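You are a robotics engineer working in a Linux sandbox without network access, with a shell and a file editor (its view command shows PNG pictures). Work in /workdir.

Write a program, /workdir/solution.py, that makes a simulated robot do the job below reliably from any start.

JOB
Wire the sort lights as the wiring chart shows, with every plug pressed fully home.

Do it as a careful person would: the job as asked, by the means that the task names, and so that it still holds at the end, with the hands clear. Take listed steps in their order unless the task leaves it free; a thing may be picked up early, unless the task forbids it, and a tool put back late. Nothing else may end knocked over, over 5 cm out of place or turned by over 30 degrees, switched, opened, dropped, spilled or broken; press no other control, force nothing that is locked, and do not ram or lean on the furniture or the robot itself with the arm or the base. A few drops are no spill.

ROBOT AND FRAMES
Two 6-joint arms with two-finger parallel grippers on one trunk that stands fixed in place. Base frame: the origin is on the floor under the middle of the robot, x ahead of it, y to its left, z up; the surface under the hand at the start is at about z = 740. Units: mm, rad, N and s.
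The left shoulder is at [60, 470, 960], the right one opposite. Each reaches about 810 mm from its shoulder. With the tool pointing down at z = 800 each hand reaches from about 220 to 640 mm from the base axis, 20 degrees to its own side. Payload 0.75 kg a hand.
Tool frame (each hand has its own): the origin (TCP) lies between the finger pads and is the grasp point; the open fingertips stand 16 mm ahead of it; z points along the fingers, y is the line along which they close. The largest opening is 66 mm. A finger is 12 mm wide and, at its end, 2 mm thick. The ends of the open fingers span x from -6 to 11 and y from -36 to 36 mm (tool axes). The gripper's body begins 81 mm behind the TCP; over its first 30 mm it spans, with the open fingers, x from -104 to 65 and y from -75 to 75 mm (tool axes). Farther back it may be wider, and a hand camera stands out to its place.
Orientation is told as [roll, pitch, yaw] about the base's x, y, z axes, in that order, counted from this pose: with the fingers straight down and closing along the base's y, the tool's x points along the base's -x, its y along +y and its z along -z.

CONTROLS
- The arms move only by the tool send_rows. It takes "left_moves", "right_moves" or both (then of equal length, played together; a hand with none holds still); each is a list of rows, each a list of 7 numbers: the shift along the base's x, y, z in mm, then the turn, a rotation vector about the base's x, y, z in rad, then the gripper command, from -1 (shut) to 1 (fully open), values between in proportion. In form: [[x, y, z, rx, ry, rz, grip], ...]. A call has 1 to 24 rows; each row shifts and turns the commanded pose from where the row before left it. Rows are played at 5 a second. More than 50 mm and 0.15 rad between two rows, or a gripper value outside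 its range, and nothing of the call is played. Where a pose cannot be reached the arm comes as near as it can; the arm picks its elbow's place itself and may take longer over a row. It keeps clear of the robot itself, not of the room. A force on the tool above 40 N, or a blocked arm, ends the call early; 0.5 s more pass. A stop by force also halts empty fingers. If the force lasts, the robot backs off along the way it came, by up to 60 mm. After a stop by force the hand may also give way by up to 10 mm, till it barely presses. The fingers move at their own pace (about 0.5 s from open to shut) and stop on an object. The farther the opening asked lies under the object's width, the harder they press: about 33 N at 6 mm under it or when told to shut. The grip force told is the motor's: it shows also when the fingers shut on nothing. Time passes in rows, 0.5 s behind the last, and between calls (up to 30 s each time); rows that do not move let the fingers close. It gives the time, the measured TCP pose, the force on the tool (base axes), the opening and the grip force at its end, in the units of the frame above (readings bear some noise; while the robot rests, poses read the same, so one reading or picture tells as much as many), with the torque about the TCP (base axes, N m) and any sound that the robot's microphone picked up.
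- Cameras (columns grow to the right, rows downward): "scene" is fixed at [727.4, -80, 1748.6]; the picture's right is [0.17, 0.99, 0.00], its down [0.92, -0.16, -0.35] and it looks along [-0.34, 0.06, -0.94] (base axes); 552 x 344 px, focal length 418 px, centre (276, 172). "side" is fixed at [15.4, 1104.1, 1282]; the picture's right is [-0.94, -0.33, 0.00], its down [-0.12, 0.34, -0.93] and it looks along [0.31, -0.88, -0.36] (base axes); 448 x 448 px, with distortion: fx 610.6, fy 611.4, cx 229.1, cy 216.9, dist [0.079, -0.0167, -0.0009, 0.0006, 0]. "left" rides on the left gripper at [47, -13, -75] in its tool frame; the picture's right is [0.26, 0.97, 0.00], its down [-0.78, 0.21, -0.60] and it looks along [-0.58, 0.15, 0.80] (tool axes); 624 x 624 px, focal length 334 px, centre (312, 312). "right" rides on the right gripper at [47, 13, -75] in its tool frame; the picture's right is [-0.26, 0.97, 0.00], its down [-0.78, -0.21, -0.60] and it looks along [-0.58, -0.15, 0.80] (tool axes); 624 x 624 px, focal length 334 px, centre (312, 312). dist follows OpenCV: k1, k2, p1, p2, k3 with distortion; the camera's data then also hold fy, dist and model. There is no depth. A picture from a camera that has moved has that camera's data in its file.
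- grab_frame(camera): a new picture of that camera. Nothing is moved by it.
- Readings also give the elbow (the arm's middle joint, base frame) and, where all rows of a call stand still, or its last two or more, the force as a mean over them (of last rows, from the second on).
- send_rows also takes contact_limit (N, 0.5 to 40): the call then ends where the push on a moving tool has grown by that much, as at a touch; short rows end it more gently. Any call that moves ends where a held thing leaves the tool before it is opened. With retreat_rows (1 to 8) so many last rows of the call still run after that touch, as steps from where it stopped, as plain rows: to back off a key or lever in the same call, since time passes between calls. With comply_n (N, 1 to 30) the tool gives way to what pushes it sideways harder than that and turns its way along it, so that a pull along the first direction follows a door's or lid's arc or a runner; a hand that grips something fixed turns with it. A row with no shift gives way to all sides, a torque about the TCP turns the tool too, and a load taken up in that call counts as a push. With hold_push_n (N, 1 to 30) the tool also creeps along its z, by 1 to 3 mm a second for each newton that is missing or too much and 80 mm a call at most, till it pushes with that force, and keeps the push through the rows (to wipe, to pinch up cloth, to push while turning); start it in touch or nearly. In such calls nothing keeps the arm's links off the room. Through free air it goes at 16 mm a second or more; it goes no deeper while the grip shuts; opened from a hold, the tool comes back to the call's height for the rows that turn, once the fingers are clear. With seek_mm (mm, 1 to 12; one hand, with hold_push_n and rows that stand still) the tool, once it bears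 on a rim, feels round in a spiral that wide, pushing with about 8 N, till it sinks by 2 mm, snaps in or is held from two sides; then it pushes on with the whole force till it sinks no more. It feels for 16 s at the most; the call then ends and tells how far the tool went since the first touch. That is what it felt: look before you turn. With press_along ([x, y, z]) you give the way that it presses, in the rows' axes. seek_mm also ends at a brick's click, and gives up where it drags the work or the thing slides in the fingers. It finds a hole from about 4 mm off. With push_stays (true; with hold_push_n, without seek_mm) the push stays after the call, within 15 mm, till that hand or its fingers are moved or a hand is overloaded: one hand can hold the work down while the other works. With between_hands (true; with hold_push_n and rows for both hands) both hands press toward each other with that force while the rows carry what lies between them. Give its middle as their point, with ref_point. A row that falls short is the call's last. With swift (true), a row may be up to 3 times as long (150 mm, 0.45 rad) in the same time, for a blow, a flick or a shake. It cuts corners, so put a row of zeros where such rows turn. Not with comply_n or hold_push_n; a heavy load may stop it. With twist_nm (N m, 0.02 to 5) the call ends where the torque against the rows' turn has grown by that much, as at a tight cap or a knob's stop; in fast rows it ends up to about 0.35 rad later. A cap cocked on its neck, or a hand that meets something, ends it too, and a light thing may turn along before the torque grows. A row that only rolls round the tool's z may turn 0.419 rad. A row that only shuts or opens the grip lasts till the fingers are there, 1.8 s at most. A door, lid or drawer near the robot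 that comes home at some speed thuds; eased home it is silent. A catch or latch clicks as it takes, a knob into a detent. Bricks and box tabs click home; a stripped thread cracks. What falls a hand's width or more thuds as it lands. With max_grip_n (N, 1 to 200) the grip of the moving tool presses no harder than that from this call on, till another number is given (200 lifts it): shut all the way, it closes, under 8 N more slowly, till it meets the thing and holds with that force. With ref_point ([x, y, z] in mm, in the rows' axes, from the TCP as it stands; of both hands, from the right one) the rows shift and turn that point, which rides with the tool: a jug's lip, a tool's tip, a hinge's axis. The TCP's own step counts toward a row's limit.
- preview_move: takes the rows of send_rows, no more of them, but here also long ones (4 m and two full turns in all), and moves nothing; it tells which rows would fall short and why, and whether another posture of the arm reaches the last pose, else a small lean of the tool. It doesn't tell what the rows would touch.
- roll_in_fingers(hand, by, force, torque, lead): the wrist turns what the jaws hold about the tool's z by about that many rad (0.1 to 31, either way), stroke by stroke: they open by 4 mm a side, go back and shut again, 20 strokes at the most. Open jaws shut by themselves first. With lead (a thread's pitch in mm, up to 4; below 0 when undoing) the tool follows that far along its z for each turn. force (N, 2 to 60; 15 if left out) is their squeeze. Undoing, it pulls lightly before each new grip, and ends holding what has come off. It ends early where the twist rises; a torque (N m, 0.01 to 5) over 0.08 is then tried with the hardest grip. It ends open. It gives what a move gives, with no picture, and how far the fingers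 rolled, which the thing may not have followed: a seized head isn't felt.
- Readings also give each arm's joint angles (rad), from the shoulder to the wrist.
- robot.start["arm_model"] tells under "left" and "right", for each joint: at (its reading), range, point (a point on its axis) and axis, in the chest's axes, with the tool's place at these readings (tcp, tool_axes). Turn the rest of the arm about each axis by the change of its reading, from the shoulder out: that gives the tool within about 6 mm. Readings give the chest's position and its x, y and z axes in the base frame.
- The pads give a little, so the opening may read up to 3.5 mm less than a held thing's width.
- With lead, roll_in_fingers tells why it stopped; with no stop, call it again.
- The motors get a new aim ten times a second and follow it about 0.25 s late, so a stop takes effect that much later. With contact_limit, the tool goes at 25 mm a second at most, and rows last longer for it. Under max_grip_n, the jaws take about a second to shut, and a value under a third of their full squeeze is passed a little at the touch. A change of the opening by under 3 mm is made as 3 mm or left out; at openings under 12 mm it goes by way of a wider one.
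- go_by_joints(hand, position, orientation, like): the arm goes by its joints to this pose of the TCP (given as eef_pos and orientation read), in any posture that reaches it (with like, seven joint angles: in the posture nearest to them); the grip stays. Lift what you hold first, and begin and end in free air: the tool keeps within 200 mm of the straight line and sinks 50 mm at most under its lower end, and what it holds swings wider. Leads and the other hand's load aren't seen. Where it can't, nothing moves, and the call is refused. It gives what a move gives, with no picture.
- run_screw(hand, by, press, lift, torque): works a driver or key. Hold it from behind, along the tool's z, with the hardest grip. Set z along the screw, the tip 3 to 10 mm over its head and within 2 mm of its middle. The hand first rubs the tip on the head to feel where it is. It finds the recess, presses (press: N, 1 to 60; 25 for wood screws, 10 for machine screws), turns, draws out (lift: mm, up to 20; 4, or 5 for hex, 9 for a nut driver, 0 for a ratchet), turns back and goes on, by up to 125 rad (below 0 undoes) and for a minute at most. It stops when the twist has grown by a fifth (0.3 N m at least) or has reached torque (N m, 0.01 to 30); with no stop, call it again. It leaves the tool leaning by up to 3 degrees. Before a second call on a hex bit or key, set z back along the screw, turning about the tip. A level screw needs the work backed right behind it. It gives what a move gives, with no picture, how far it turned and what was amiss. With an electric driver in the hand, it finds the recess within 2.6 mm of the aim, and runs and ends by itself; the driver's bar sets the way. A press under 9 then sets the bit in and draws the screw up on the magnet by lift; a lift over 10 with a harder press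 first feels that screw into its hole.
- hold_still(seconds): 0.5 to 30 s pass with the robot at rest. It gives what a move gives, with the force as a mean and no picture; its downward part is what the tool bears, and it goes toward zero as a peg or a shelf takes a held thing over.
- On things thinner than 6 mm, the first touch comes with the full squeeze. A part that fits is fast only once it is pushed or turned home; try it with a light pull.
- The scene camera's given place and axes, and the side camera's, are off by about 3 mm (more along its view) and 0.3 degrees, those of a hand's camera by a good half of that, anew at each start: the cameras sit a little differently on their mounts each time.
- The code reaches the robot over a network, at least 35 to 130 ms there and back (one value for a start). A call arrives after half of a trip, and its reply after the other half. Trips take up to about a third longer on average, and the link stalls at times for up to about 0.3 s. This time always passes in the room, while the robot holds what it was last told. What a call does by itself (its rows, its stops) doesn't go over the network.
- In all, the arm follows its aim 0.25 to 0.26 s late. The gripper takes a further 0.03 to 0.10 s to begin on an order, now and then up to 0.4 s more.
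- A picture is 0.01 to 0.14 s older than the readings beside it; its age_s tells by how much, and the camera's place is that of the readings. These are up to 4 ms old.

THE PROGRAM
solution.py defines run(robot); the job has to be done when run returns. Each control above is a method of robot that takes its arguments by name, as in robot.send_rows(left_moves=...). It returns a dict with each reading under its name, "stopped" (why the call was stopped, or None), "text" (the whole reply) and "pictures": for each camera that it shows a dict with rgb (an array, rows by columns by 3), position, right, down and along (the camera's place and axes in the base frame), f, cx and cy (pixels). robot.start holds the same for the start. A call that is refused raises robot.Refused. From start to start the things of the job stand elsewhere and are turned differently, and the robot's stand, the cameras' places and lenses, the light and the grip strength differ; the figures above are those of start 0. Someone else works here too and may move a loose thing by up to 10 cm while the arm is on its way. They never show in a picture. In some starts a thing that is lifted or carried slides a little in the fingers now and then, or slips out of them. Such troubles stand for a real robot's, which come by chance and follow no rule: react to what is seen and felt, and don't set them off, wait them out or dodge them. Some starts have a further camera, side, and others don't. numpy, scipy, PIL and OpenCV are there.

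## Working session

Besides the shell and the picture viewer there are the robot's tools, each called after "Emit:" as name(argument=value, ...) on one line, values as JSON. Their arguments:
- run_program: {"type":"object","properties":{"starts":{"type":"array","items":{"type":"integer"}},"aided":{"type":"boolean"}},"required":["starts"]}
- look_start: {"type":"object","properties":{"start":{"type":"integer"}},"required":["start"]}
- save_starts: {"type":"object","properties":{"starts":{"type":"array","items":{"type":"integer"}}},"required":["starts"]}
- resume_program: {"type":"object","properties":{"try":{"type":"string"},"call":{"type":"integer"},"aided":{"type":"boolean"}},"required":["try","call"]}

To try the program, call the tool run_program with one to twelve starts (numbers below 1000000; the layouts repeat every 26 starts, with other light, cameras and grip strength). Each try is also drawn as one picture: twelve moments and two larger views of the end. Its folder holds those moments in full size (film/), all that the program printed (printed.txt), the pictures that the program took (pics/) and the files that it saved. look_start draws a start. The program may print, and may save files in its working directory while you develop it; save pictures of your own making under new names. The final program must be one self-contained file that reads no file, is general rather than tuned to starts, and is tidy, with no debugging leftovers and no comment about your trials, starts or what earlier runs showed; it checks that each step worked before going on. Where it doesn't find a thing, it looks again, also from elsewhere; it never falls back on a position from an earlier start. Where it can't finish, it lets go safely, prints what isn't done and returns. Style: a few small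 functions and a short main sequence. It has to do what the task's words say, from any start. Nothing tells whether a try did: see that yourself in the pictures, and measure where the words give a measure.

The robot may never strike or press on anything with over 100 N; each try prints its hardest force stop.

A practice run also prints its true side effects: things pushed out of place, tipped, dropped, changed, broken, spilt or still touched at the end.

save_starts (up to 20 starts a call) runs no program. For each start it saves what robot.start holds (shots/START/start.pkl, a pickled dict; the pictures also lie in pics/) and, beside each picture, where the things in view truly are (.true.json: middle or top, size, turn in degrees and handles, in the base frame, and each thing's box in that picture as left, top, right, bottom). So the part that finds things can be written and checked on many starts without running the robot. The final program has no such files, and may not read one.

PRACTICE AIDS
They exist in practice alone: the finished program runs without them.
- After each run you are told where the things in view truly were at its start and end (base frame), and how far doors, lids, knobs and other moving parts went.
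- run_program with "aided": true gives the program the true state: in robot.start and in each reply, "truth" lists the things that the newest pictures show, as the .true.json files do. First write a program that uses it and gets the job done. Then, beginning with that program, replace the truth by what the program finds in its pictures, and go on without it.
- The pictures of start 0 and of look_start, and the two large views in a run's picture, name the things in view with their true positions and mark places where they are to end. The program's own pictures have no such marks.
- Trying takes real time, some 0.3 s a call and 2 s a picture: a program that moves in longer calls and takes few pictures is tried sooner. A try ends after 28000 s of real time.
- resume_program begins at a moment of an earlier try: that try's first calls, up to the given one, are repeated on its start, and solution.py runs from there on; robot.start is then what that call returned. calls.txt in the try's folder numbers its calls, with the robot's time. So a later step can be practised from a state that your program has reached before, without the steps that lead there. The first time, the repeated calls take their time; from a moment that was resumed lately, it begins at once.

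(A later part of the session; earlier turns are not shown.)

```bash
cd /workdir; cat dev/w_job.py | head -420
```

```text
from w_cell import *

# ---------------------------------------------------------------------------------------------------------------------
# Finding the plug that is to be seated next

# Where a lead's loose plug is looked for: distance before the row, aside from the seated one, and least merit.
SEARCH = ((100, 0, 1.5), (110, 120, 1.5), (110, -120, 1.5), (210, 0, 0.5), (70, 50, 0.5), (70, -50, 0.5),
          (130, 190, 0), (130, -190, 0))


def measured(cell, seen):
    """The full pose of a spotted plug, from a closer look if need be; None if it is no plug."""
    plug = fit_lying([seen.view], seen)
    if plug.score < 0.6 or np.linalg.norm(plug.middle() - plug.view.place) > 330:
        again = [each for each in cell.look_for_plugs(patch(seen.middle(), 40, 40), 210)
                 if each.kind == seen.kind and same_place(each, seen, 20)]
        plug = max((fit_lying([each.view], each) for each in again), key=SCORE, default=None)
    if plug is None or plug.score < 0.45:
        cell.loose = apart_from(cell.loose, [seen], 8)
        return None
    return plug


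def fellows(cell, plug):
    """The other loose plugs of the same kind."""
    return [other for other in apart_from(cell.loose, [plug]) if other.kind == plug.kind]


def cord_end(cell, plug):
    """Where a plug's cord is seen to lead: 1 onto the units, -1 to another loose plug, 0 out of sight."""
    path = trace_cord(plug.view, plug)
    for other in fellows(cell, plug):
        near = np.linalg.norm(plug.view.on_plane(path, BENCH + 7) - other.middle(), axis=1) < 8
        if near.argmax() > max(25, len(path) - 9):
            return -1
    return int(plug.view.on_plane(path, TOP)[:, 0].max() > cell.survey.state[0] + FRONT + 4)


def partner_of(cell, plug):
    """The loose plug that lies abreast of this one, and so most likely belongs to its lead; or None."""
    def mismatch(other):
        along, aside, _ = (other.middle() - plug.middle()) @ plug.level_axes()
        return abs(along) + 0.2 * abs(aside) + 100 * np.linalg.norm(other.axes[:2, 0] - plug.axes[:2, 0])

    return min((other for other in fellows(cell, plug) if mismatch(other) < 70), key=mismatch, default=None)


def bend_of(cell, plug):
    """To which side of a plug its cord turns: 1 to the left, -1 to the right, 0 if that is not known."""
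    partner = partner_of(cell, plug)
    return np.sign(np.cross(plug.axes[:, 0], partner.middle() - plug.middle())[2]) if partner else 0


def find_lead(cell, kind, names):
    """The plugs of the loose lead of this kind that lies nearest to these sockets."""
    def known():
        return sorted((plug for plug in cell.loose if plug.kind == kind), key=lambda plug: abs(plug.middle()[1] - y))

    y = np.mean([cell.socket(name)[1] for name in names])
    half_done = sum(KINDS[name] == kind for name in cell.seated) % 2
    for attempt in range(7):
        if not known() or attempt == 3:
            cell.sweep()
            continue
        nearest = known()[0]
        middle = (nearest.middle() + (partner_of(cell, nearest) or nearest).middle()) / 2
        found = cell.look_for_plugs(patch(middle - 30 * X, 70, 70), 230)
        cell.loose = [plug for plug in cell.loose if not (half_done and plug in found and cord_end(cell, plug) > 0)]
        if known() and known()[0] in found:
            plugs = [measured(cell, plug) for plug in known() if plug in found and same_place(plug, known()[0], 75)]
            if any(plugs):
                return [plug for plug in plugs if plug]
    raise Lost(f'no {kind} lead is found')


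def find_free_end(cell, kind, name):
    """The loose plug of the lead that sits in this socket."""
    def merit(plug):
        if kind != 'link':
            return 2 + plug.score
        expected = same_place(plug, cell.expected, 30) and plug.axes[:, 0] @ cell.expected.axes[:, 0] > 0.7
        unmoved, paired = any(same_place(plug, old, 8) for old in cell.untouched), partner_of(cell, plug) is not None
        return 2 * cord_end(cell, plug) - plug.axes[0, 0] + expected - 1.5 * unmoved - paired

    likely, y = cell.expected.middle() + 15 * X, cell.socket(name)[1]
    elsewhere = [(cell.bench(before, y + aside), least) for before, aside, least in SEARCH]
    for middle, least in ((likely, 1.5), *elsewhere, (likely, -0.9)):
        found = [plug for plug in cell.look_for_plugs(patch(middle, 90, 100), 270, 0.2 * X - Z)
                 if plug.kind == kind and np.linalg.norm(plug.middle() - cell.socket(name)) < 340]
        LOG('  merits', *[(round(merit(plug), 1), cord_end(cell, plug)) for plug in found])  # DEV
        for seen in sorted((plug for plug in found if merit(plug) > least), key=merit, reverse=True):
            plug = measured(cell, seen)
            if plug:
                cell.expected = plug
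                return [plug]
    raise Lost(f'the other end of the lead in {name} is not found')


# ---------------------------------------------------------------------------------------------------------------------
# Planning a grasp, and the way from it to a socket

GRIP_BACK, GRIP_AHEAD = 20.0, 8.5  # the grip lies so far behind the body's front face, and so far ahead of the TCP
HOVER = 24.0  # height of the tip over a socket while the plug is measured
UPRIGHT = np.c_[-Z, -Y, -X]  # the axes of a seated plug
TURNS = {'link': (0, 180), 'scanner': (0, 180), 'power': (0, -30, 30, -60, 60)}  # degrees at which a plug goes in
Grasp = namedtuple('Grasp', 'cost plug arm lean pose posture')


def held_pose(kind, lean, by_faces=False):
    """A plug in the fingers, leaning from their line toward the camera (degrees), held by its sides or its faces."""
    along = rot(np.radians(lean) * Y) @ Z
    wide = np.cross(along, -Y) if by_faces else -Y
    return Plug(kind, GRIP_AHEAD * Z + GRIP_BACK * along, np.c_[along, wide, np.cross(along, wide)])


def edgewise(held):
    """Whether the fingers hold a plug by its broad faces."""
    return abs(held.axes[1, 1]) < 0.7


def crooked(arm, held):
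    """Whether the fingers have caught a plug by its corners."""
    return arm.opening > BODY[held.kind][1] - 0.2


def tool_for(held, place, axes):
    """The tool pose that puts a held plug at this place, with these axes."""
    R = axes @ held.axes.T
    return place - R @ held.place, R


def drawn_back(pose, back, up=0):
    """A tool pose moved back along the fingers, and up."""
    p, R = pose
    return p - back * R[:, 2] + up * Z, R


def grasp_pose(plug, lean, skew):
    """The tool pose in which the fingers close level on a lying plug, turned from its line by skew (degrees)."""
    along = rot(np.radians(skew) * Z) @ plug.axes[:, 0]
    level, place = unit(np.cross(Z, along)), plug.at(-GRIP_BACK * X) + GRIP_BACK * along
    return tool_for(held_pose(plug.kind, lean), place, np.c_[along, level, np.cross(along, level)])


def seated_pose(cell, name, turn):
    """Place and axes of a plug that is home in this socket, turned by so many degrees."""
    return cell.socket(name), rot((cell.survey.state[3] + np.radians(turn)) * Z) @ UPRIGHT


def free_room(cell, places):
    """How far these places are from the other loose plugs and from the cords behind them."""
    clutter = np.array([other.at(-back * X) for other in cell.untouched for back in range(0, 181, 30)] + [9999 * X])
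    return min(np.linalg.norm((clutter - place)[:, :2], axis=1).min() for place in places)


def landing_place(cell, first, second, bend):
    """A free place for the lead's other plug to come down, best on the side away from the cord's bend."""
    def merit(y):
        room = free_room(cell, [cell.bench(before, y) for before in (200, 160, 120)])
        astray, inward = abs(y - a - np.clip(b - a, -100, 100) / 2), max(0, 110 - y * np.sign(b))
        return min(room, 75) - 0.25 * astray - 0.5 * inward + 0.4 * np.clip(bend * (a - y), -30, 50)

    a, b = cell.socket(first)[1], cell.socket(second)[1]
    return cell.bench(215, max(cell.before_row(a + np.arange(-110, 111, 10)), key=merit))


def lifting(held, pose, whole):
    """The poses that raise a plug from the bench, or its whole lead."""
    p, R = pose
    poses = [[(p + 60 * Z - 10 * R[:, 2] * (X + Y), rot(yaw * Z) @ R, 4 * abs(yaw)) for yaw in (0, -0.3, 0.3)]]
    if whole:
        poses.append([(np.r_[(p - back * R @ held.axes[:, 0])[:2], 1000], rot(angle * R[:, 1]) @ R,
                       abs(back - 40) / 40 + abs(angle - 0.25)) for back in (0, 40, 90) for angle in (-0.3, 0.25, 0.6)])
    return poses


def trailing(arm, landing, end):
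    """The poses that let a hanging plug down at the landing place, and trail its cord toward the end pose."""
    p, R = end
    midway = (landing + p) / 2 * (X + Y) + 940 * Z
    stages = (landing + 290 * Z - 20 * X, 1), (landing + 240 * Z - 20 * X, 1), (midway, 2)
    return [[(place - 50 * pitch * X, rot(yaw * Z) @ rot(pitch * Y) @ R, weight * (pitch + abs(yaw)))
             for pitch in (0, 0.35, 0.7) for yaw in (0, 0.5 * arm.sign)] for place, weight in stages]


def entries(cell, arm, held, names):
    """Cost, socket and turn of the ways in which this hand can push its plug home."""
    for name, turn in itertools.product(names, TURNS[held.kind]):
        home = tool_for(held, *seated_pose(cell, name, turn))
        strains = [strain(q) for q in arm.postures(*home) if roomy(q)]
        if strains and cell.clearance(*home) > (3.5 if edgewise(held) else 2):
            outer = abs(cell.socket(name)[1]) > min(abs(cell.socket(other)[1]) for other in names)
            yield 1.5 * min(strains) + 2 * (1 - unit(home[1][:2, 2])[0]) + 1.5 * outer, name, turn


def plan_carry(cell, arm, held, pose, names, bend, start=None):
    """Postures, socket, turn and landing place of the best way from the pose of a grasp to above a socket; or None."""
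    whole = len(names) == 2
    for _, name, turn in sorted(entries(cell, arm, held, names)):
        hover = drawn_back(tool_for(held, *seated_pose(cell, name, turn)), 0, HOVER + SHELL[held.kind][0])
        landing = landing_place(cell, name, *set(names) - {name}, bend) if whole else None
        poses = lifting(held, pose, whole) + (trailing(arm, landing, hover) if whole else []) + [[(*hover, 0)]]
        _, keys = route(arm, [[(*pose, 0)]] + poses) if start is None else route(arm, poses, start)
        if keys:
            return keys, name, turn, landing
    return None


def crowding(plug):
    """How much of other leads lies where the fingers have to go."""
    clutter = np.maximum.reduce([lead_mask(plug.view, kind) for kind in BODY])
    beside = [(a - GRIP_BACK, k * (BODY[plug.kind][1] / 2 + b), -4)
              for a in range(-9, 10, 3) for b in (6, 8, 10, 12) for k in (1, -1)]
    return float(sample(clutter, plug.view.project(plug.at(np.array(beside)))).mean())


def grasps(cell, plug, arm):
    """Every way for this arm to take a plug; ways that have failed cost more."""
    crowd, earlier = 12 * crowding(plug), [old for old in cell.tried if same_place(old.plug, plug, 12)]
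    for lean, skew in itertools.product(range(44, 125, 4), (0, -12, 12)):
        pose = grasp_pose(plug, lean, skew)
        near = drawn_back(pose, 32, 6)
        room = min(cell.clearance(*pose), cell.clearance(*near))
        failed = sum(2 + 2 * (old.arm is arm and abs(lean - old.lean) < 7) for old in earlier)
        cost = crowd + failed + abs(skew) / 3 + ((lean - 56) / 10) ** 2 + 3 * ramp(room, 15, 3)
        for q in arm.postures(*pose) if room > 3 else []:
            if roomy(q) and arm.straight(q, *near):
                yield Grasp(cost + strain(q), plug, arm, lean, pose, q)


def plan_grasp(cell, plugs, names):
    """The grasp that leads best to one of the sockets or, failing that, lets the plug be laid elsewhere."""
    options = []
    for plug, arm in itertools.product(plugs, cell.arms):
        bend = bend_of(cell, plug) if len(names) == 2 else 0
        for grasp in grasps(cell, plug, arm):
            options.append((grasp.cost + 12, grasp, None))
            for cost, name, _ in sorted(entries(cell, arm, held_pose(plug.kind, grasp.lean), names))[:1]:
                onward = np.sign(sum(SOCKETS[other] - SOCKETS[name] for other in names))
                options.append((grasp.cost + cost + 0.8 * bend * onward, grasp, bend))
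    for _, grasp, bend in sorted(options, key=COST):
        if bend is None or plan_carry(cell, grasp.arm, held_pose(grasp.plug.kind, grasp.lean), grasp.pose, names, bend):
            return grasp
    raise Trouble('no hand can take the plug')


# ---------------------------------------------------------------------------------------------------------------------
# Taking a plug up, and laying it down

def found_again(view, plug):
    """The plug as a near view shows it, which may be some way from where it was expected."""
    found, span = fit_lying([plug.view, view], plug), np.arange(-60, 60, 1.5)
    if found.score < 0.62:
        spotted = spot_plugs(view, plug.kind, plug.middle()[0] + span, plug.middle()[1] + span)
        found = max([found] + [fit_lying([view], seen) for seen in spotted if same_place(seen, plug, 22)], key=SCORE)
    KEEP('near', view, plug=found, before=plug)  # DEV
    LOG('near', found.score, found.middle(), describe(found), 'was', plug.middle(), describe(plug))  # DEV
    if found.score < 0.45 or not same_place(found, plug, 22) or unit(found.axes[:2, 0]) @ unit(plug.axes[:2, 0]) < 0.93:
        raise Trouble('the plug is not where it was seen')
    return found


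def come_near(cell, grasp, names):
    """Look at the plug from just above it, and amend the grasp by what that shows."""
    def cost(other):
        on_side = plug.kind != 'power' and abs(plug.axes[2, 1]) > 0.75
        useless = not any(entries(cell, arm, held_pose(plug.kind, other.lean, on_side), names))
        return other.cost + abs(other.lean - grasp.lean) / 5 + 5 * useless

    arm, opening = grasp.arm, BODY[grasp.plug.kind][1] + 18
    near = arm.solve(*drawn_back(grasp.pose, 32, 6), grasp.posture)
    high = arm.solve(*drawn_back(grasp.pose, 50, 45), grasp.posture)
    cell.go(arm, near if high is None or np.abs(high - near).max() > 1 else high)
    arm.grip = opening / 33 - 1
    arm.travel(arm.swing(arm.q, near))
    if abs(arm.opening - opening) > 4:
        arm.set_opening(opening)
    plug = found_again(cell.picture(arm), grasp.plug)
    options = [other for other in grasps(cell, plug, arm) if arm.straight(arm.q, *drawn_back(other.pose, 22))]
    if not options:
        raise Trouble('the hand cannot take the plug as it lies')
    return min(options, key=cost)


def descend(arm, p, R):
    """Bring the open fingers down round a lying plug; one that lands on something else is spread to wipe it aside."""
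    floor = BENCH - 16 * R[2, 2] + 6 * abs(R[2, 0])
    p = np.r_[p[:2], max(p[2], floor)]
    arm.line(p - 22 * R[:, 2], R, 8)
    arm.line(p - 12 * R[:, 2], R, 6)
    arm.settle(0 * Z, p - 9 * R[:, 2], R, 1.3, 3)
    try:
        arm.line(p - (1.5 if p[2] < floor + 1.5 else 0) * Z, R, 4)
    except Trouble as trouble:
        arm.set_opening(min(arm.opening + 30, 66))
        LOG('SPREAD', arm.opening, arm.pose()[0] - p, arm.reply[arm.side + '_force'])  # DEV
        raise Trouble('the fingers do not come down beside the plug') from trouble


def pick(cell, grasp, names):
    """Take a plug, and tell how it sits in the fingers."""
    arm, (_, width, thickness) = grasp.arm, BODY[grasp.plug.kind]
    try:
        grasp = come_near(cell, grasp, names)
    finally:
        cell.tried.append(grasp)
    descend(arm, *grasp.pose)
    p, R = arm.pose()
    arm.set_opening(0)
    taken = grasp.plug.carried(-R.T @ p, R.T)
    lean = np.degrees(np.arctan2(taken.axes[0, 0], taken.axes[2, 0]))
    LOG('picked', arm.opening, arm.reply[arm.side + '_grip_force'], taken.place, grasp.lean, np.degrees(np.arcsin(taken.axes[1, 0])), lean)  # DEV
    if not thickness - 3.5 < arm.opening < np.hypot(width, thickness) + 2:
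        raise Trouble('the fingers do not hold the plug')
    held = held_pose(taken.kind, lean, width > thickness and arm.opening < (width + thickness) / 2 - 1.3)
    held.place = taken.place * [1, 0, 1]
    return held


def resting_places(cell, kind, names, anchor, y, far):
    """Cost and pose of the places near y where a plug could lie flat for a hand that reaches one of the sockets."""
    def takes(arm, pose):
        return any(roomy(q) and strain(q) < 2.5 for q in arm.postures(*pose)) and cell.clearance(*pose) > 8

    grips = [(arm, lean) for arm in cell.arms for lean in (48, 56, 64, 72)
             if any(entries(cell, arm, held_pose(kind, lean), names))]
    if anchor:
        spots = itertools.product((205, 175, 145), cell.before_row(y + np.arange(-180, 181, 30)), (180, 145, 215))
    else:
        spots = itertools.product((150, 120, 90), cell.before_row(y + np.arange(-480, 481, 20)), (0, -25, 25))
    for before, across, heading in spots:
        plug = cell.lying(kind, before, across, heading)
        if not anchor or np.linalg.norm(plug.place - cell.socket(anchor)) < 250:
            doubt = np.mean([not any(takes(arm, grasp_pose(plug, lean, skew)) for arm, lean in grips)
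                             for skew in (-18, 0, 18)])
            crowd = ramp(free_room(cell, [plug.place, plug.at(-40 * X)]), 55, 15)
            astray = abs(across - y) / 70 + abs(before - (205 if far else 145)) / 30 + 2 * abs(plug.axes[1, 0])
            yield 12 * doubt + 5 * crowd + astray + np.random.rand(), plug


def resting_poses(cell, held, plug):
    """Tool poses that set a held plug down there, and their costs; one held edgewise is tipped either way by turns."""
    slants = [(35, 25), (35, 155), (25, 33), (25, 147)] if edgewise(held) else [(0, 0), (15, 0), (30, 0)]
    for pitch, roll in slants:
        tipped = Plug(held.kind, plug.place, plug.axes @ rot(np.radians(pitch) * Y) @ rot(np.radians(roll) * X))
        p, R = tool_for(held, plug.place + (BENCH + 4 - tipped.lowest()) * Z, tipped.axes)
        if cell.clearance(p, R) > 2:
            yield p, R, 5 * ((roll > 90) == cell.turnovers % 2) if edgewise(held) else pitch / 20


def stretching(cell, anchor, plug, p, R):
    """The poses that draw a seated lead nearly straight before its plug is laid, so that the cord's bend lies flat."""
    out = (plug.place - cell.socket(anchor)) * (X + Y)
    reaches = 295, 270, 245, np.linalg.norm(out)
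    return [[(p + 50 * Z + unit(out) * reach - out, R, (295 - reach) / 20) for reach in reaches]]


def plan_rest(cell, arm, held, names, anchor, origin):
    """Pose of the plug, postures and last tool pose of the best way to lay it down; else of the way back to origin."""
    awry = anchor and (edgewise(held) or crooked(arm, held))
    y = np.mean([cell.socket(name)[1] for name in (*names, anchor)]) if anchor else origin[0][1]
    options = []
    for cost, plug in sorted(resting_places(cell, held.kind, names, anchor, y, awry), key=COST):
        if options and cost > min(map(COST, options)):
            break
        for p, R, more in resting_poses(cell, held, plug):
            poses = lifting(held, arm.pose(), False) + (stretching(cell, anchor, plug, p, R) if awry else [])
            way, keys = route(arm, poses + [[(p + 45 * Z, R, 0)], [(p, R, 0)]], arm.q)
            if keys:
                options.append((cost + more + 0.5 * way, plug, keys[1:-1], (p, R)))
    if options:
        return min(options, key=COST)[1:]
    _, keys = route(arm, [[(*drawn_back(origin, 0, 30), 0)]], arm.q)
    return held.carried(*origin), keys[1:], drawn_back(origin, 0, 3)


def lay_down(cell, arm, held, names, anchor, origin):
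    """Put the plug flat on the bench, where a hand can take it and bring it to its socket."""
    plug, keys, pose = plan_rest(cell, arm, held, names, anchor, origin)
    LOG('LAY DOWN', plug.middle(), describe(plug), describe(held.carried(*pose)))  # DEV
    cell.loose, cell.expected, cell.turnovers = cell.loose + [plug], plug, cell.turnovers + edgewise(held)
    for q in keys:
        arm.travel(cell.way(arm, q, 15))
    arm.line(*pose, 10)
    arm.set_opening(BODY[held.kind][1] + 14)
    arm.back_off(40, 30)


# ---------------------------------------------------------------------------------------------------------------------
# Seating a plug

FINGER_CORNER = np.array([10.0, 0.0, 16.0])  # in tool axes; it presses on a plug's back
HOME_GAP = 0.45  # the most that may be seen between a plug's body and its unit
PROBES = (  # where the tip is set down, ahead of and aside from the socket as seen, after each new picture
    ((0, 0), (-2, 0), (2, 0)), ((-1, 1.6), (1, -1.6), (-4, 0), (4, 0)), ((-1, -1.6), (1, 1.6), (0, 0), (-6, 0), (6, 0)))


def held_in_view(arm, view, held):
    """Measure the plug in the fingers, where it may have slid or turned."""
    def fit(spread, aheads, pitches):
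        starts = [np.array([ahead, 0, 0, 0, pitch, 0])[order] for ahead in aheads for pitch in pitches]
        return fit_near(view, held.carried(p, R), np.array(spread)[order], starts)

    (p, R), order = arm.pose(), [0, 2, 1, 3, 5, 4] if edgewise(held) else [0, 1, 2, 3, 4, 5]
    found = fit([3, 1.5, 3, 0.02, 0.08, 0.02], [0], [-0.08, 0, 0.08])
    if found.score < 0.38:
        slid = fit([8, 1.5, 5, 0.03, 0.4, 0.03], [-7, 0, 7], [-0.35, 0, 0.35])
        found = slid if slid.score > found.score + 0.09 else found
    expected = held.carried(p, R)  # DEV
    KEEP('held', view, plug=found, before=expected)  # DEV
    LOG('held', found.score, (found.place - expected.place) @ expected.axes, np.degrees(turn_of(expected.axes.T @ found.axes)))  # DEV
    return found.carried(-R.T @ p, R.T)


def socket_in_view(cell, view, name, turn=0):
    """Place of the socket and axes for its plug, as this picture shows them."""
    place, axes = seated_pose(cell, name, turn)
    if view.change is None:
        return place, axes
    seen_from, back = view.place + view.change[:3], rot(-view.change[3:])
```

```bash
cd /workdir; sed -n 420,720p dev/w_job.py
```

```text
    seen_from, back = view.place + view.change[:3], rot(-view.change[3:])
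    LOG('socket', name, view.place + back @ (place - seen_from) - place, np.degrees(view.change[3:]))  # DEV
    return view.place + back @ (place - seen_from), back @ axes


def probe(arm, held, socket, goal, R):
    """Set the tip down at the goal and press; tells whether the plug has gone in."""
    tip, length = held.tip(), SHELL[held.kind][0]
    arm.line(goal + 10 * Z - R @ tip, R, 6)
    arm.line(goal + 4 * Z - R @ tip, R, 3)
    arm.settle(tip, goal + 2 * Z, R, 0.7)
    arm.nudge(tip, goal - 2 * Z, R)
    for force, least in ((6, -3), (11, 0.14 * length), (14, 0.25 * length), (17, 0.36 * length), (19, 0.4 * length)):
        arm.push(tip, force)
        p, A = arm.pose()
        depth = socket[2] - (p + A @ tip)[2]
        LOG('  probe', goal - socket, force, p + A @ tip - socket, np.degrees(turn_of(A @ R.T)), arm.reply[arm.side + '_force'], arm.snapped)  # DEV
        if arm.snapped or depth > 0.7 * length:
            break
        if depth < least:
            arm.push(tip, 0)
            return False
    return True


def insert(cell, arm, held, name, turn):
    """From above the socket: line the plug up and feel it into the hole."""
    CHECK(cell, 'hover', arm=arm, held=held, name=name, turn=turn)  # DEV
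    arm.snapped = False
    for offsets in PROBES:
        view = cell.picture(arm)
        held = held_in_view(arm, view, held)
        socket, axes = socket_in_view(cell, view, name, turn)
        home, R = tool_for(held, socket, axes)
        if held.score < 0.2 or cell.clearance(home, R) < 0:
            raise Trouble('the plug sits badly in the fingers')
        ahead = unit(R[:, 2] * (X + Y))
        for forth, aside in offsets:
            if probe(arm, held, socket, socket + forth * ahead + aside * np.cross(Z, ahead), R):
                return
        arm.line(home + (HOVER + SHELL[held.kind][0]) * Z, R, 8)
    raise Trouble(f'the plug does not find the socket {name}')


def let_go(arm, kind):
    """Ease off, open the fingers a little and draw them back."""
    if arm.aim is not None:
        arm.push(0 * Z, 0)
    arm.set_opening(BODY[kind][1] + 13)
    arm.back_off(50, 14)


def standing(cell, view, name):
    """The plug that stands in a socket and how high it is above home; None if there is none."""
    kind, (socket, axes) = KINDS[name], socket_in_view(cell, view, name)
    plug = fit_near(view, Plug(kind, socket + 2 * Z, axes), np.array([6, 0.8, 0.6, 0.05, 0.05, 0.03]),
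                    [(sink, 0, 0, 0, 0, 0) for sink in (2, -2, -6)])
    filled = sample(lead_mask(view, kind), view.project(plug.middle() + CORNERS * [4, 3, 9])).mean()
    KEEP('stand', view, plug=plug)  # DEV
    LOG('standing', name, plug.score, filled, plug.place - socket, np.degrees(turn_of(axes.T @ plug.axes)))  # DEV
    plug.place[2] = max(plug.place[2], socket[2])
    return (plug, plug.place[2] - socket[2]) if filled > 0.5 else (None, np.inf)


def press_back(arm, plug):
    """Push on a standing plug's back with a fingertip on either side of its cord, and rock it till it snaps."""
    back, R = plug.at(-BODY[plug.kind][0] * X), arm.pose()[1]
    arm.line(back + 7 * Z - R @ (FINGER_CORNER + 25 * Z), R, 12)
    arm.line(back + 7 * Z - R @ FINGER_CORNER, R, 8)
    arm.settle(FINGER_CORNER, back + 3 * Z, R, 0.9)
    arm.set_opening(8)
    arm.nudge(FINGER_CORNER, back - Z, R)
    for force in (7, 13, 18, 22, 24, 26, 28, 30, 31):
        height = arm.pose()[0][2]
        arm.push(FINGER_CORNER, force)
        LOG('  back', force, arm.pose()[0] + arm.pose()[1] @ FINGER_CORNER - back, arm.reply[arm.side + '_force'], arm.opening, arm.snapped)  # DEV
        if (arm.snapped and force > 22 or arm.force > 32) and height - arm.pose()[0][2] < 0.4:
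            break
    for size, way in itertools.product((6, 10), (Y, -Y, X, -X)):
        snapped = arm.snapped
        arm.push(FINGER_CORNER, force - 2 * (arm.force > 32), size * way * (not snapped))
        LOG('  rock', size * way, arm.pose()[0] + arm.pose()[1] @ FINGER_CORNER - back, arm.reply[arm.side + '_force'], arm.opening, arm.snapped)  # DEV
        if snapped:
            return


def still_standing(cell, view, name):
    """The plug in a socket and its gap; a socket that turns out empty is noted as such."""
    cell.home.discard(name)
    plug, gap = standing(cell, view, name)
    if plug is None:
        cell.seated.remove(name)
        raise Trouble(f'the plug has not stayed in {name}')
    return plug, gap


def press_home(cell, arm, name):
    """With the open hand just before a socket: press its plug till it has been heard to snap and is seen to be home."""
    plug, _ = still_standing(cell, cell.picture(arm), name)
    for presses in range(1, 5):
        CHECK(cell, 'back', arm=arm, plug=plug, name=name)  # DEV
        try:
            press_back(arm, plug)
        except Trouble as trouble:
            print(f'pressing in {name}: {trouble}')
            LOG('TROUBLE in press', trouble)  # DEV
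        let_go(arm, plug.kind)
        plug, gap = still_standing(cell, cell.picture(arm), name)
        if arm.snapped and gap < HOME_GAP + 0.7 * presses:
            cell.home.add(name)
            return


def seat(cell, arm, held, names, anchor, bend):
    """Bring the held plug to one of these sockets and press it home, or at least lay it where that can be done.

    anchor is the socket in which the lead's other plug sits, if any.
    """
    origin = arm.pose()
    try:
        plan = None if crooked(arm, held) else plan_carry(cell, arm, held, origin, names, bend, arm.q)
        if plan is None:
            raise Trouble('this hand cannot bring the plug to its socket as it holds it')
        keys, name, turn, landing = plan
        LOG('CARRY', name, turn, landing, bend, 'Q' if edgewise(held) else '')  # DEV
        if not anchor:
            cell.expected = cell.lying(held.kind, 140, landing[1], 180)
        for q in keys[1:]:
            arm.travel(cell.way(arm, q, 15, 30 if anchor and q is keys[-1] else 0))
        insert(cell, arm, held, name, turn)
    except Trouble:
        LOG('TROUBLE holding', __import__('sys').exc_info()[1], arm.opening)  # DEV
        if arm.opening > 9:
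            lay_down(cell, arm, held, names, anchor, origin)
        elif not anchor:
            cell.loose = [plug for plug in cell.loose if plug.kind != held.kind]
        raise
    cell.seated.append(name)
    let_go(arm, held.kind)
    press_home(cell, arm, name)
    LOG('SEATED', name, arm.reply['time_s'], *['PROUD'] * (name not in cell.home))  # DEV


def come_before(cell, name, distance):
    """Bring an open hand so far before a seated plug; gives the arm and the turn with which it would hold the plug."""
    held, opening = held_pose(KINDS[name], 56), BODY[KINDS[name]][1] + 13
    options = [(cost, turn, arm) for arm in cell.arms for cost, _, turn in entries(cell, arm, held, [name])]
    _, turn, arm = min(options, key=COST, default=(0, 0, cell.arms[int(cell.socket(name)[1] < 0)]))
    postures = arm.postures(*drawn_back(tool_for(held, *seated_pose(cell, name, turn)), distance, 14))
    if not postures:
        raise Trouble(f'no hand reaches {name}')
    cell.go(arm, min(postures, key=lambda q: strain(q) + 0.2 * np.abs(q - arm.q).sum()))
    if abs(arm.opening - opening) > 5:
        arm.set_opening(opening)
    return arm, turn


def pull_out(arm, held, p, R):
    """Take a seated plug in this pose, and pull till it is out."""
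    arm.line(p - 16 * R[:, 2], R, 8)
    arm.settle(0 * Z, p - 12 * R[:, 2], R, 1.0, 4)
    arm.line(p, R, 4)
    arm.set_opening(0)
    for force, way in zip(range(6, 47, 2), itertools.cycle((Y, X, -Y, -X))):
        arm.push(held.tip(), -force, 3 * way * (force > 20))
        LOG('  pull', force, arm.pose()[0] - p, arm.reply[arm.side + '_force'], arm.opening)  # DEV
        if arm.pose()[0][2] > p[2] + SHELL[held.kind][0]:
            return
    raise Trouble('the plug does not come out')


# ---------------------------------------------------------------------------------------------------------------------
# The job

CHART = [  # the wiring chart: the kind of each lead, and its two sockets
    ('link', 'B OUT', 'C IN'), ('link', 'C OUT', 'D IN'), ('link', 'D OUT', 'BUZZER IN'), ('link', 'A OUT', 'B IN'),
    ('link', 'CONTROLLER OUT', 'A IN'), ('scanner', 'SCANNER DATA', 'CONTROLLER DATA'),
    ('power', 'POWER DC', 'CONTROLLER DC')]
KINDS = {name: kind for kind, *names in CHART for name in names}


def progress(cell, names):
    """Those of a lead's sockets that are still empty, and the one that is not."""
    waiting = [name for name in names if name not in cell.seated]
    return waiting, next((name for name in names if name in cell.seated), None)


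def plug_in(cell, kind, names, anchor):
    """Find a plug for one of these sockets, take it and seat it."""
    grasp = plan_grasp(cell, find_free_end(cell, kind, anchor) if anchor else find_lead(cell, kind, names), names)
    plug, bend = grasp.plug, bend_of(cell, grasp.plug)
    LOG('PLAN', names, grasp.arm.side, grasp.lean, plug.middle(), describe(plug), plug.score, crowding(plug), grasp.posture, grasp.cost)  # DEV
    cell.untouched = apart_from(cell.loose, [plug] if anchor else [plug, partner_of(cell, plug) or plug])
    held = pick(cell, grasp, names)
    cell.loose = list(cell.untouched)
    seat(cell, grasp.arm, held, names, anchor, bend)


def plug_anew(cell, name):
    """Pull a seated plug out and seat it again; that also lays its lead's other plug afresh, if this is loose."""
    LOG('ANEW', name)  # DEV
    arm, turn = come_before(cell, name, 50)
    view, held = cell.picture(arm), held_pose(KINDS[name], 56)
    still_standing(cell, view, name)
    pull_out(arm, held, *tool_for(held, *socket_in_view(cell, view, name, turn)))
    cell.seated.remove(name)
    seat(cell, arm, held, *progress(cell, next(names for _, *names in CHART if name in names)), 0)


def press_again(cell, name):
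    """Go back to a seated plug and press it home; if it will not go, plug it in anew."""
    LOG('AGAIN', name)  # DEV
    arm, _ = come_before(cell, name, 50)
    arm.snapped = name in cell.home and standing(cell, cell.picture(arm), name)[1] < 2.5
    press_home(cell, arm, name)
    if name not in cell.home:
        plug_anew(cell, name)


def recover(cell, task, trouble):
    """Say what went wrong, open the hand that was at work and lift it clear."""
    print(f'{task}: {trouble}')
    LOG('TROUBLE', trouble)  # DEV
    for arm in cell.busy:
        try:
            arm.set_opening(max(arm.opening, 32))
            if arm.pose()[0][2] < 900:
                arm.back_off(35, 40)
        except Trouble as further:
            print(f'lifting the {arm.side} hand: {further}')


def survey_bench(cell):
    """Learn the errors of the arms, and where the leads lie."""
    for step in (cell.calibrate, cell.sweep):
        for _ in range(3):
            try:
                step()
                break
            except Trouble as trouble:
                recover(cell, 'looking over the bench', trouble)


def connect(cell, kind, names):
    """Put the two plugs of one lead into these sockets."""
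    failures = 0
    for _ in range(24):
        waiting, anchor = progress(cell, names)
        if not waiting:
            return
        CHECK(cell, 'step')  # DEV
        try:
            if anchor and failures >= 7:
                failures = 0
                plug_anew(cell, anchor)
            else:
                plug_in(cell, kind, waiting, anchor)
            failures = 0
        except Trouble as trouble:
            failures += 7 if isinstance(trouble, Lost) else 1
            recover(cell, ' - '.join(names), trouble)
            if isinstance(trouble, Lost) and not anchor:
                return


def check_row(cell):
    """Look along the seated plugs, and see to those that are not home."""
    view, faced = None, np.inf
    for name in sorted(cell.seated, key=SOCKETS.get):
        box = cell.socket(name) + 15 * Z + CORNERS * [7, 9, 15]
        try:
            if abs(SOCKETS[name] - faced) > 60 or sample(view.free, view.project(box)).min() < 1:
                view, faced = cell.picture(come_before(cell, name, 100)[0]), SOCKETS[name]
            if standing(cell, view, name)[1] > HOME_GAP or name not in cell.home:
                press_again(cell, name)
        except Trouble as trouble:
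            recover(cell, name, trouble)


def finish(cell):
    """Take both hands clear, and say what is not done."""
    for arm in cell.arms:
        try:
            cell.park(arm)
        except Trouble as trouble:
            print(f'parking the {arm.side} arm: {trouble}')
    missing = ', '.join(name for name in SOCKETS if name not in cell.home)
    print(f'Not done: no plug is home in {missing}.' if missing else 'All leads are wired and their plugs are home.')


def run(robot):
    cell = Cell(robot)
    survey_bench(cell)
    for _ in range(3):
        for kind, *names in CHART:
            connect(cell, kind, names)
        CHECK(cell, 'final')  # DEV
        check_row(cell)
        if len(cell.home) == len(SOCKETS):
            break
    finish(cell)
```

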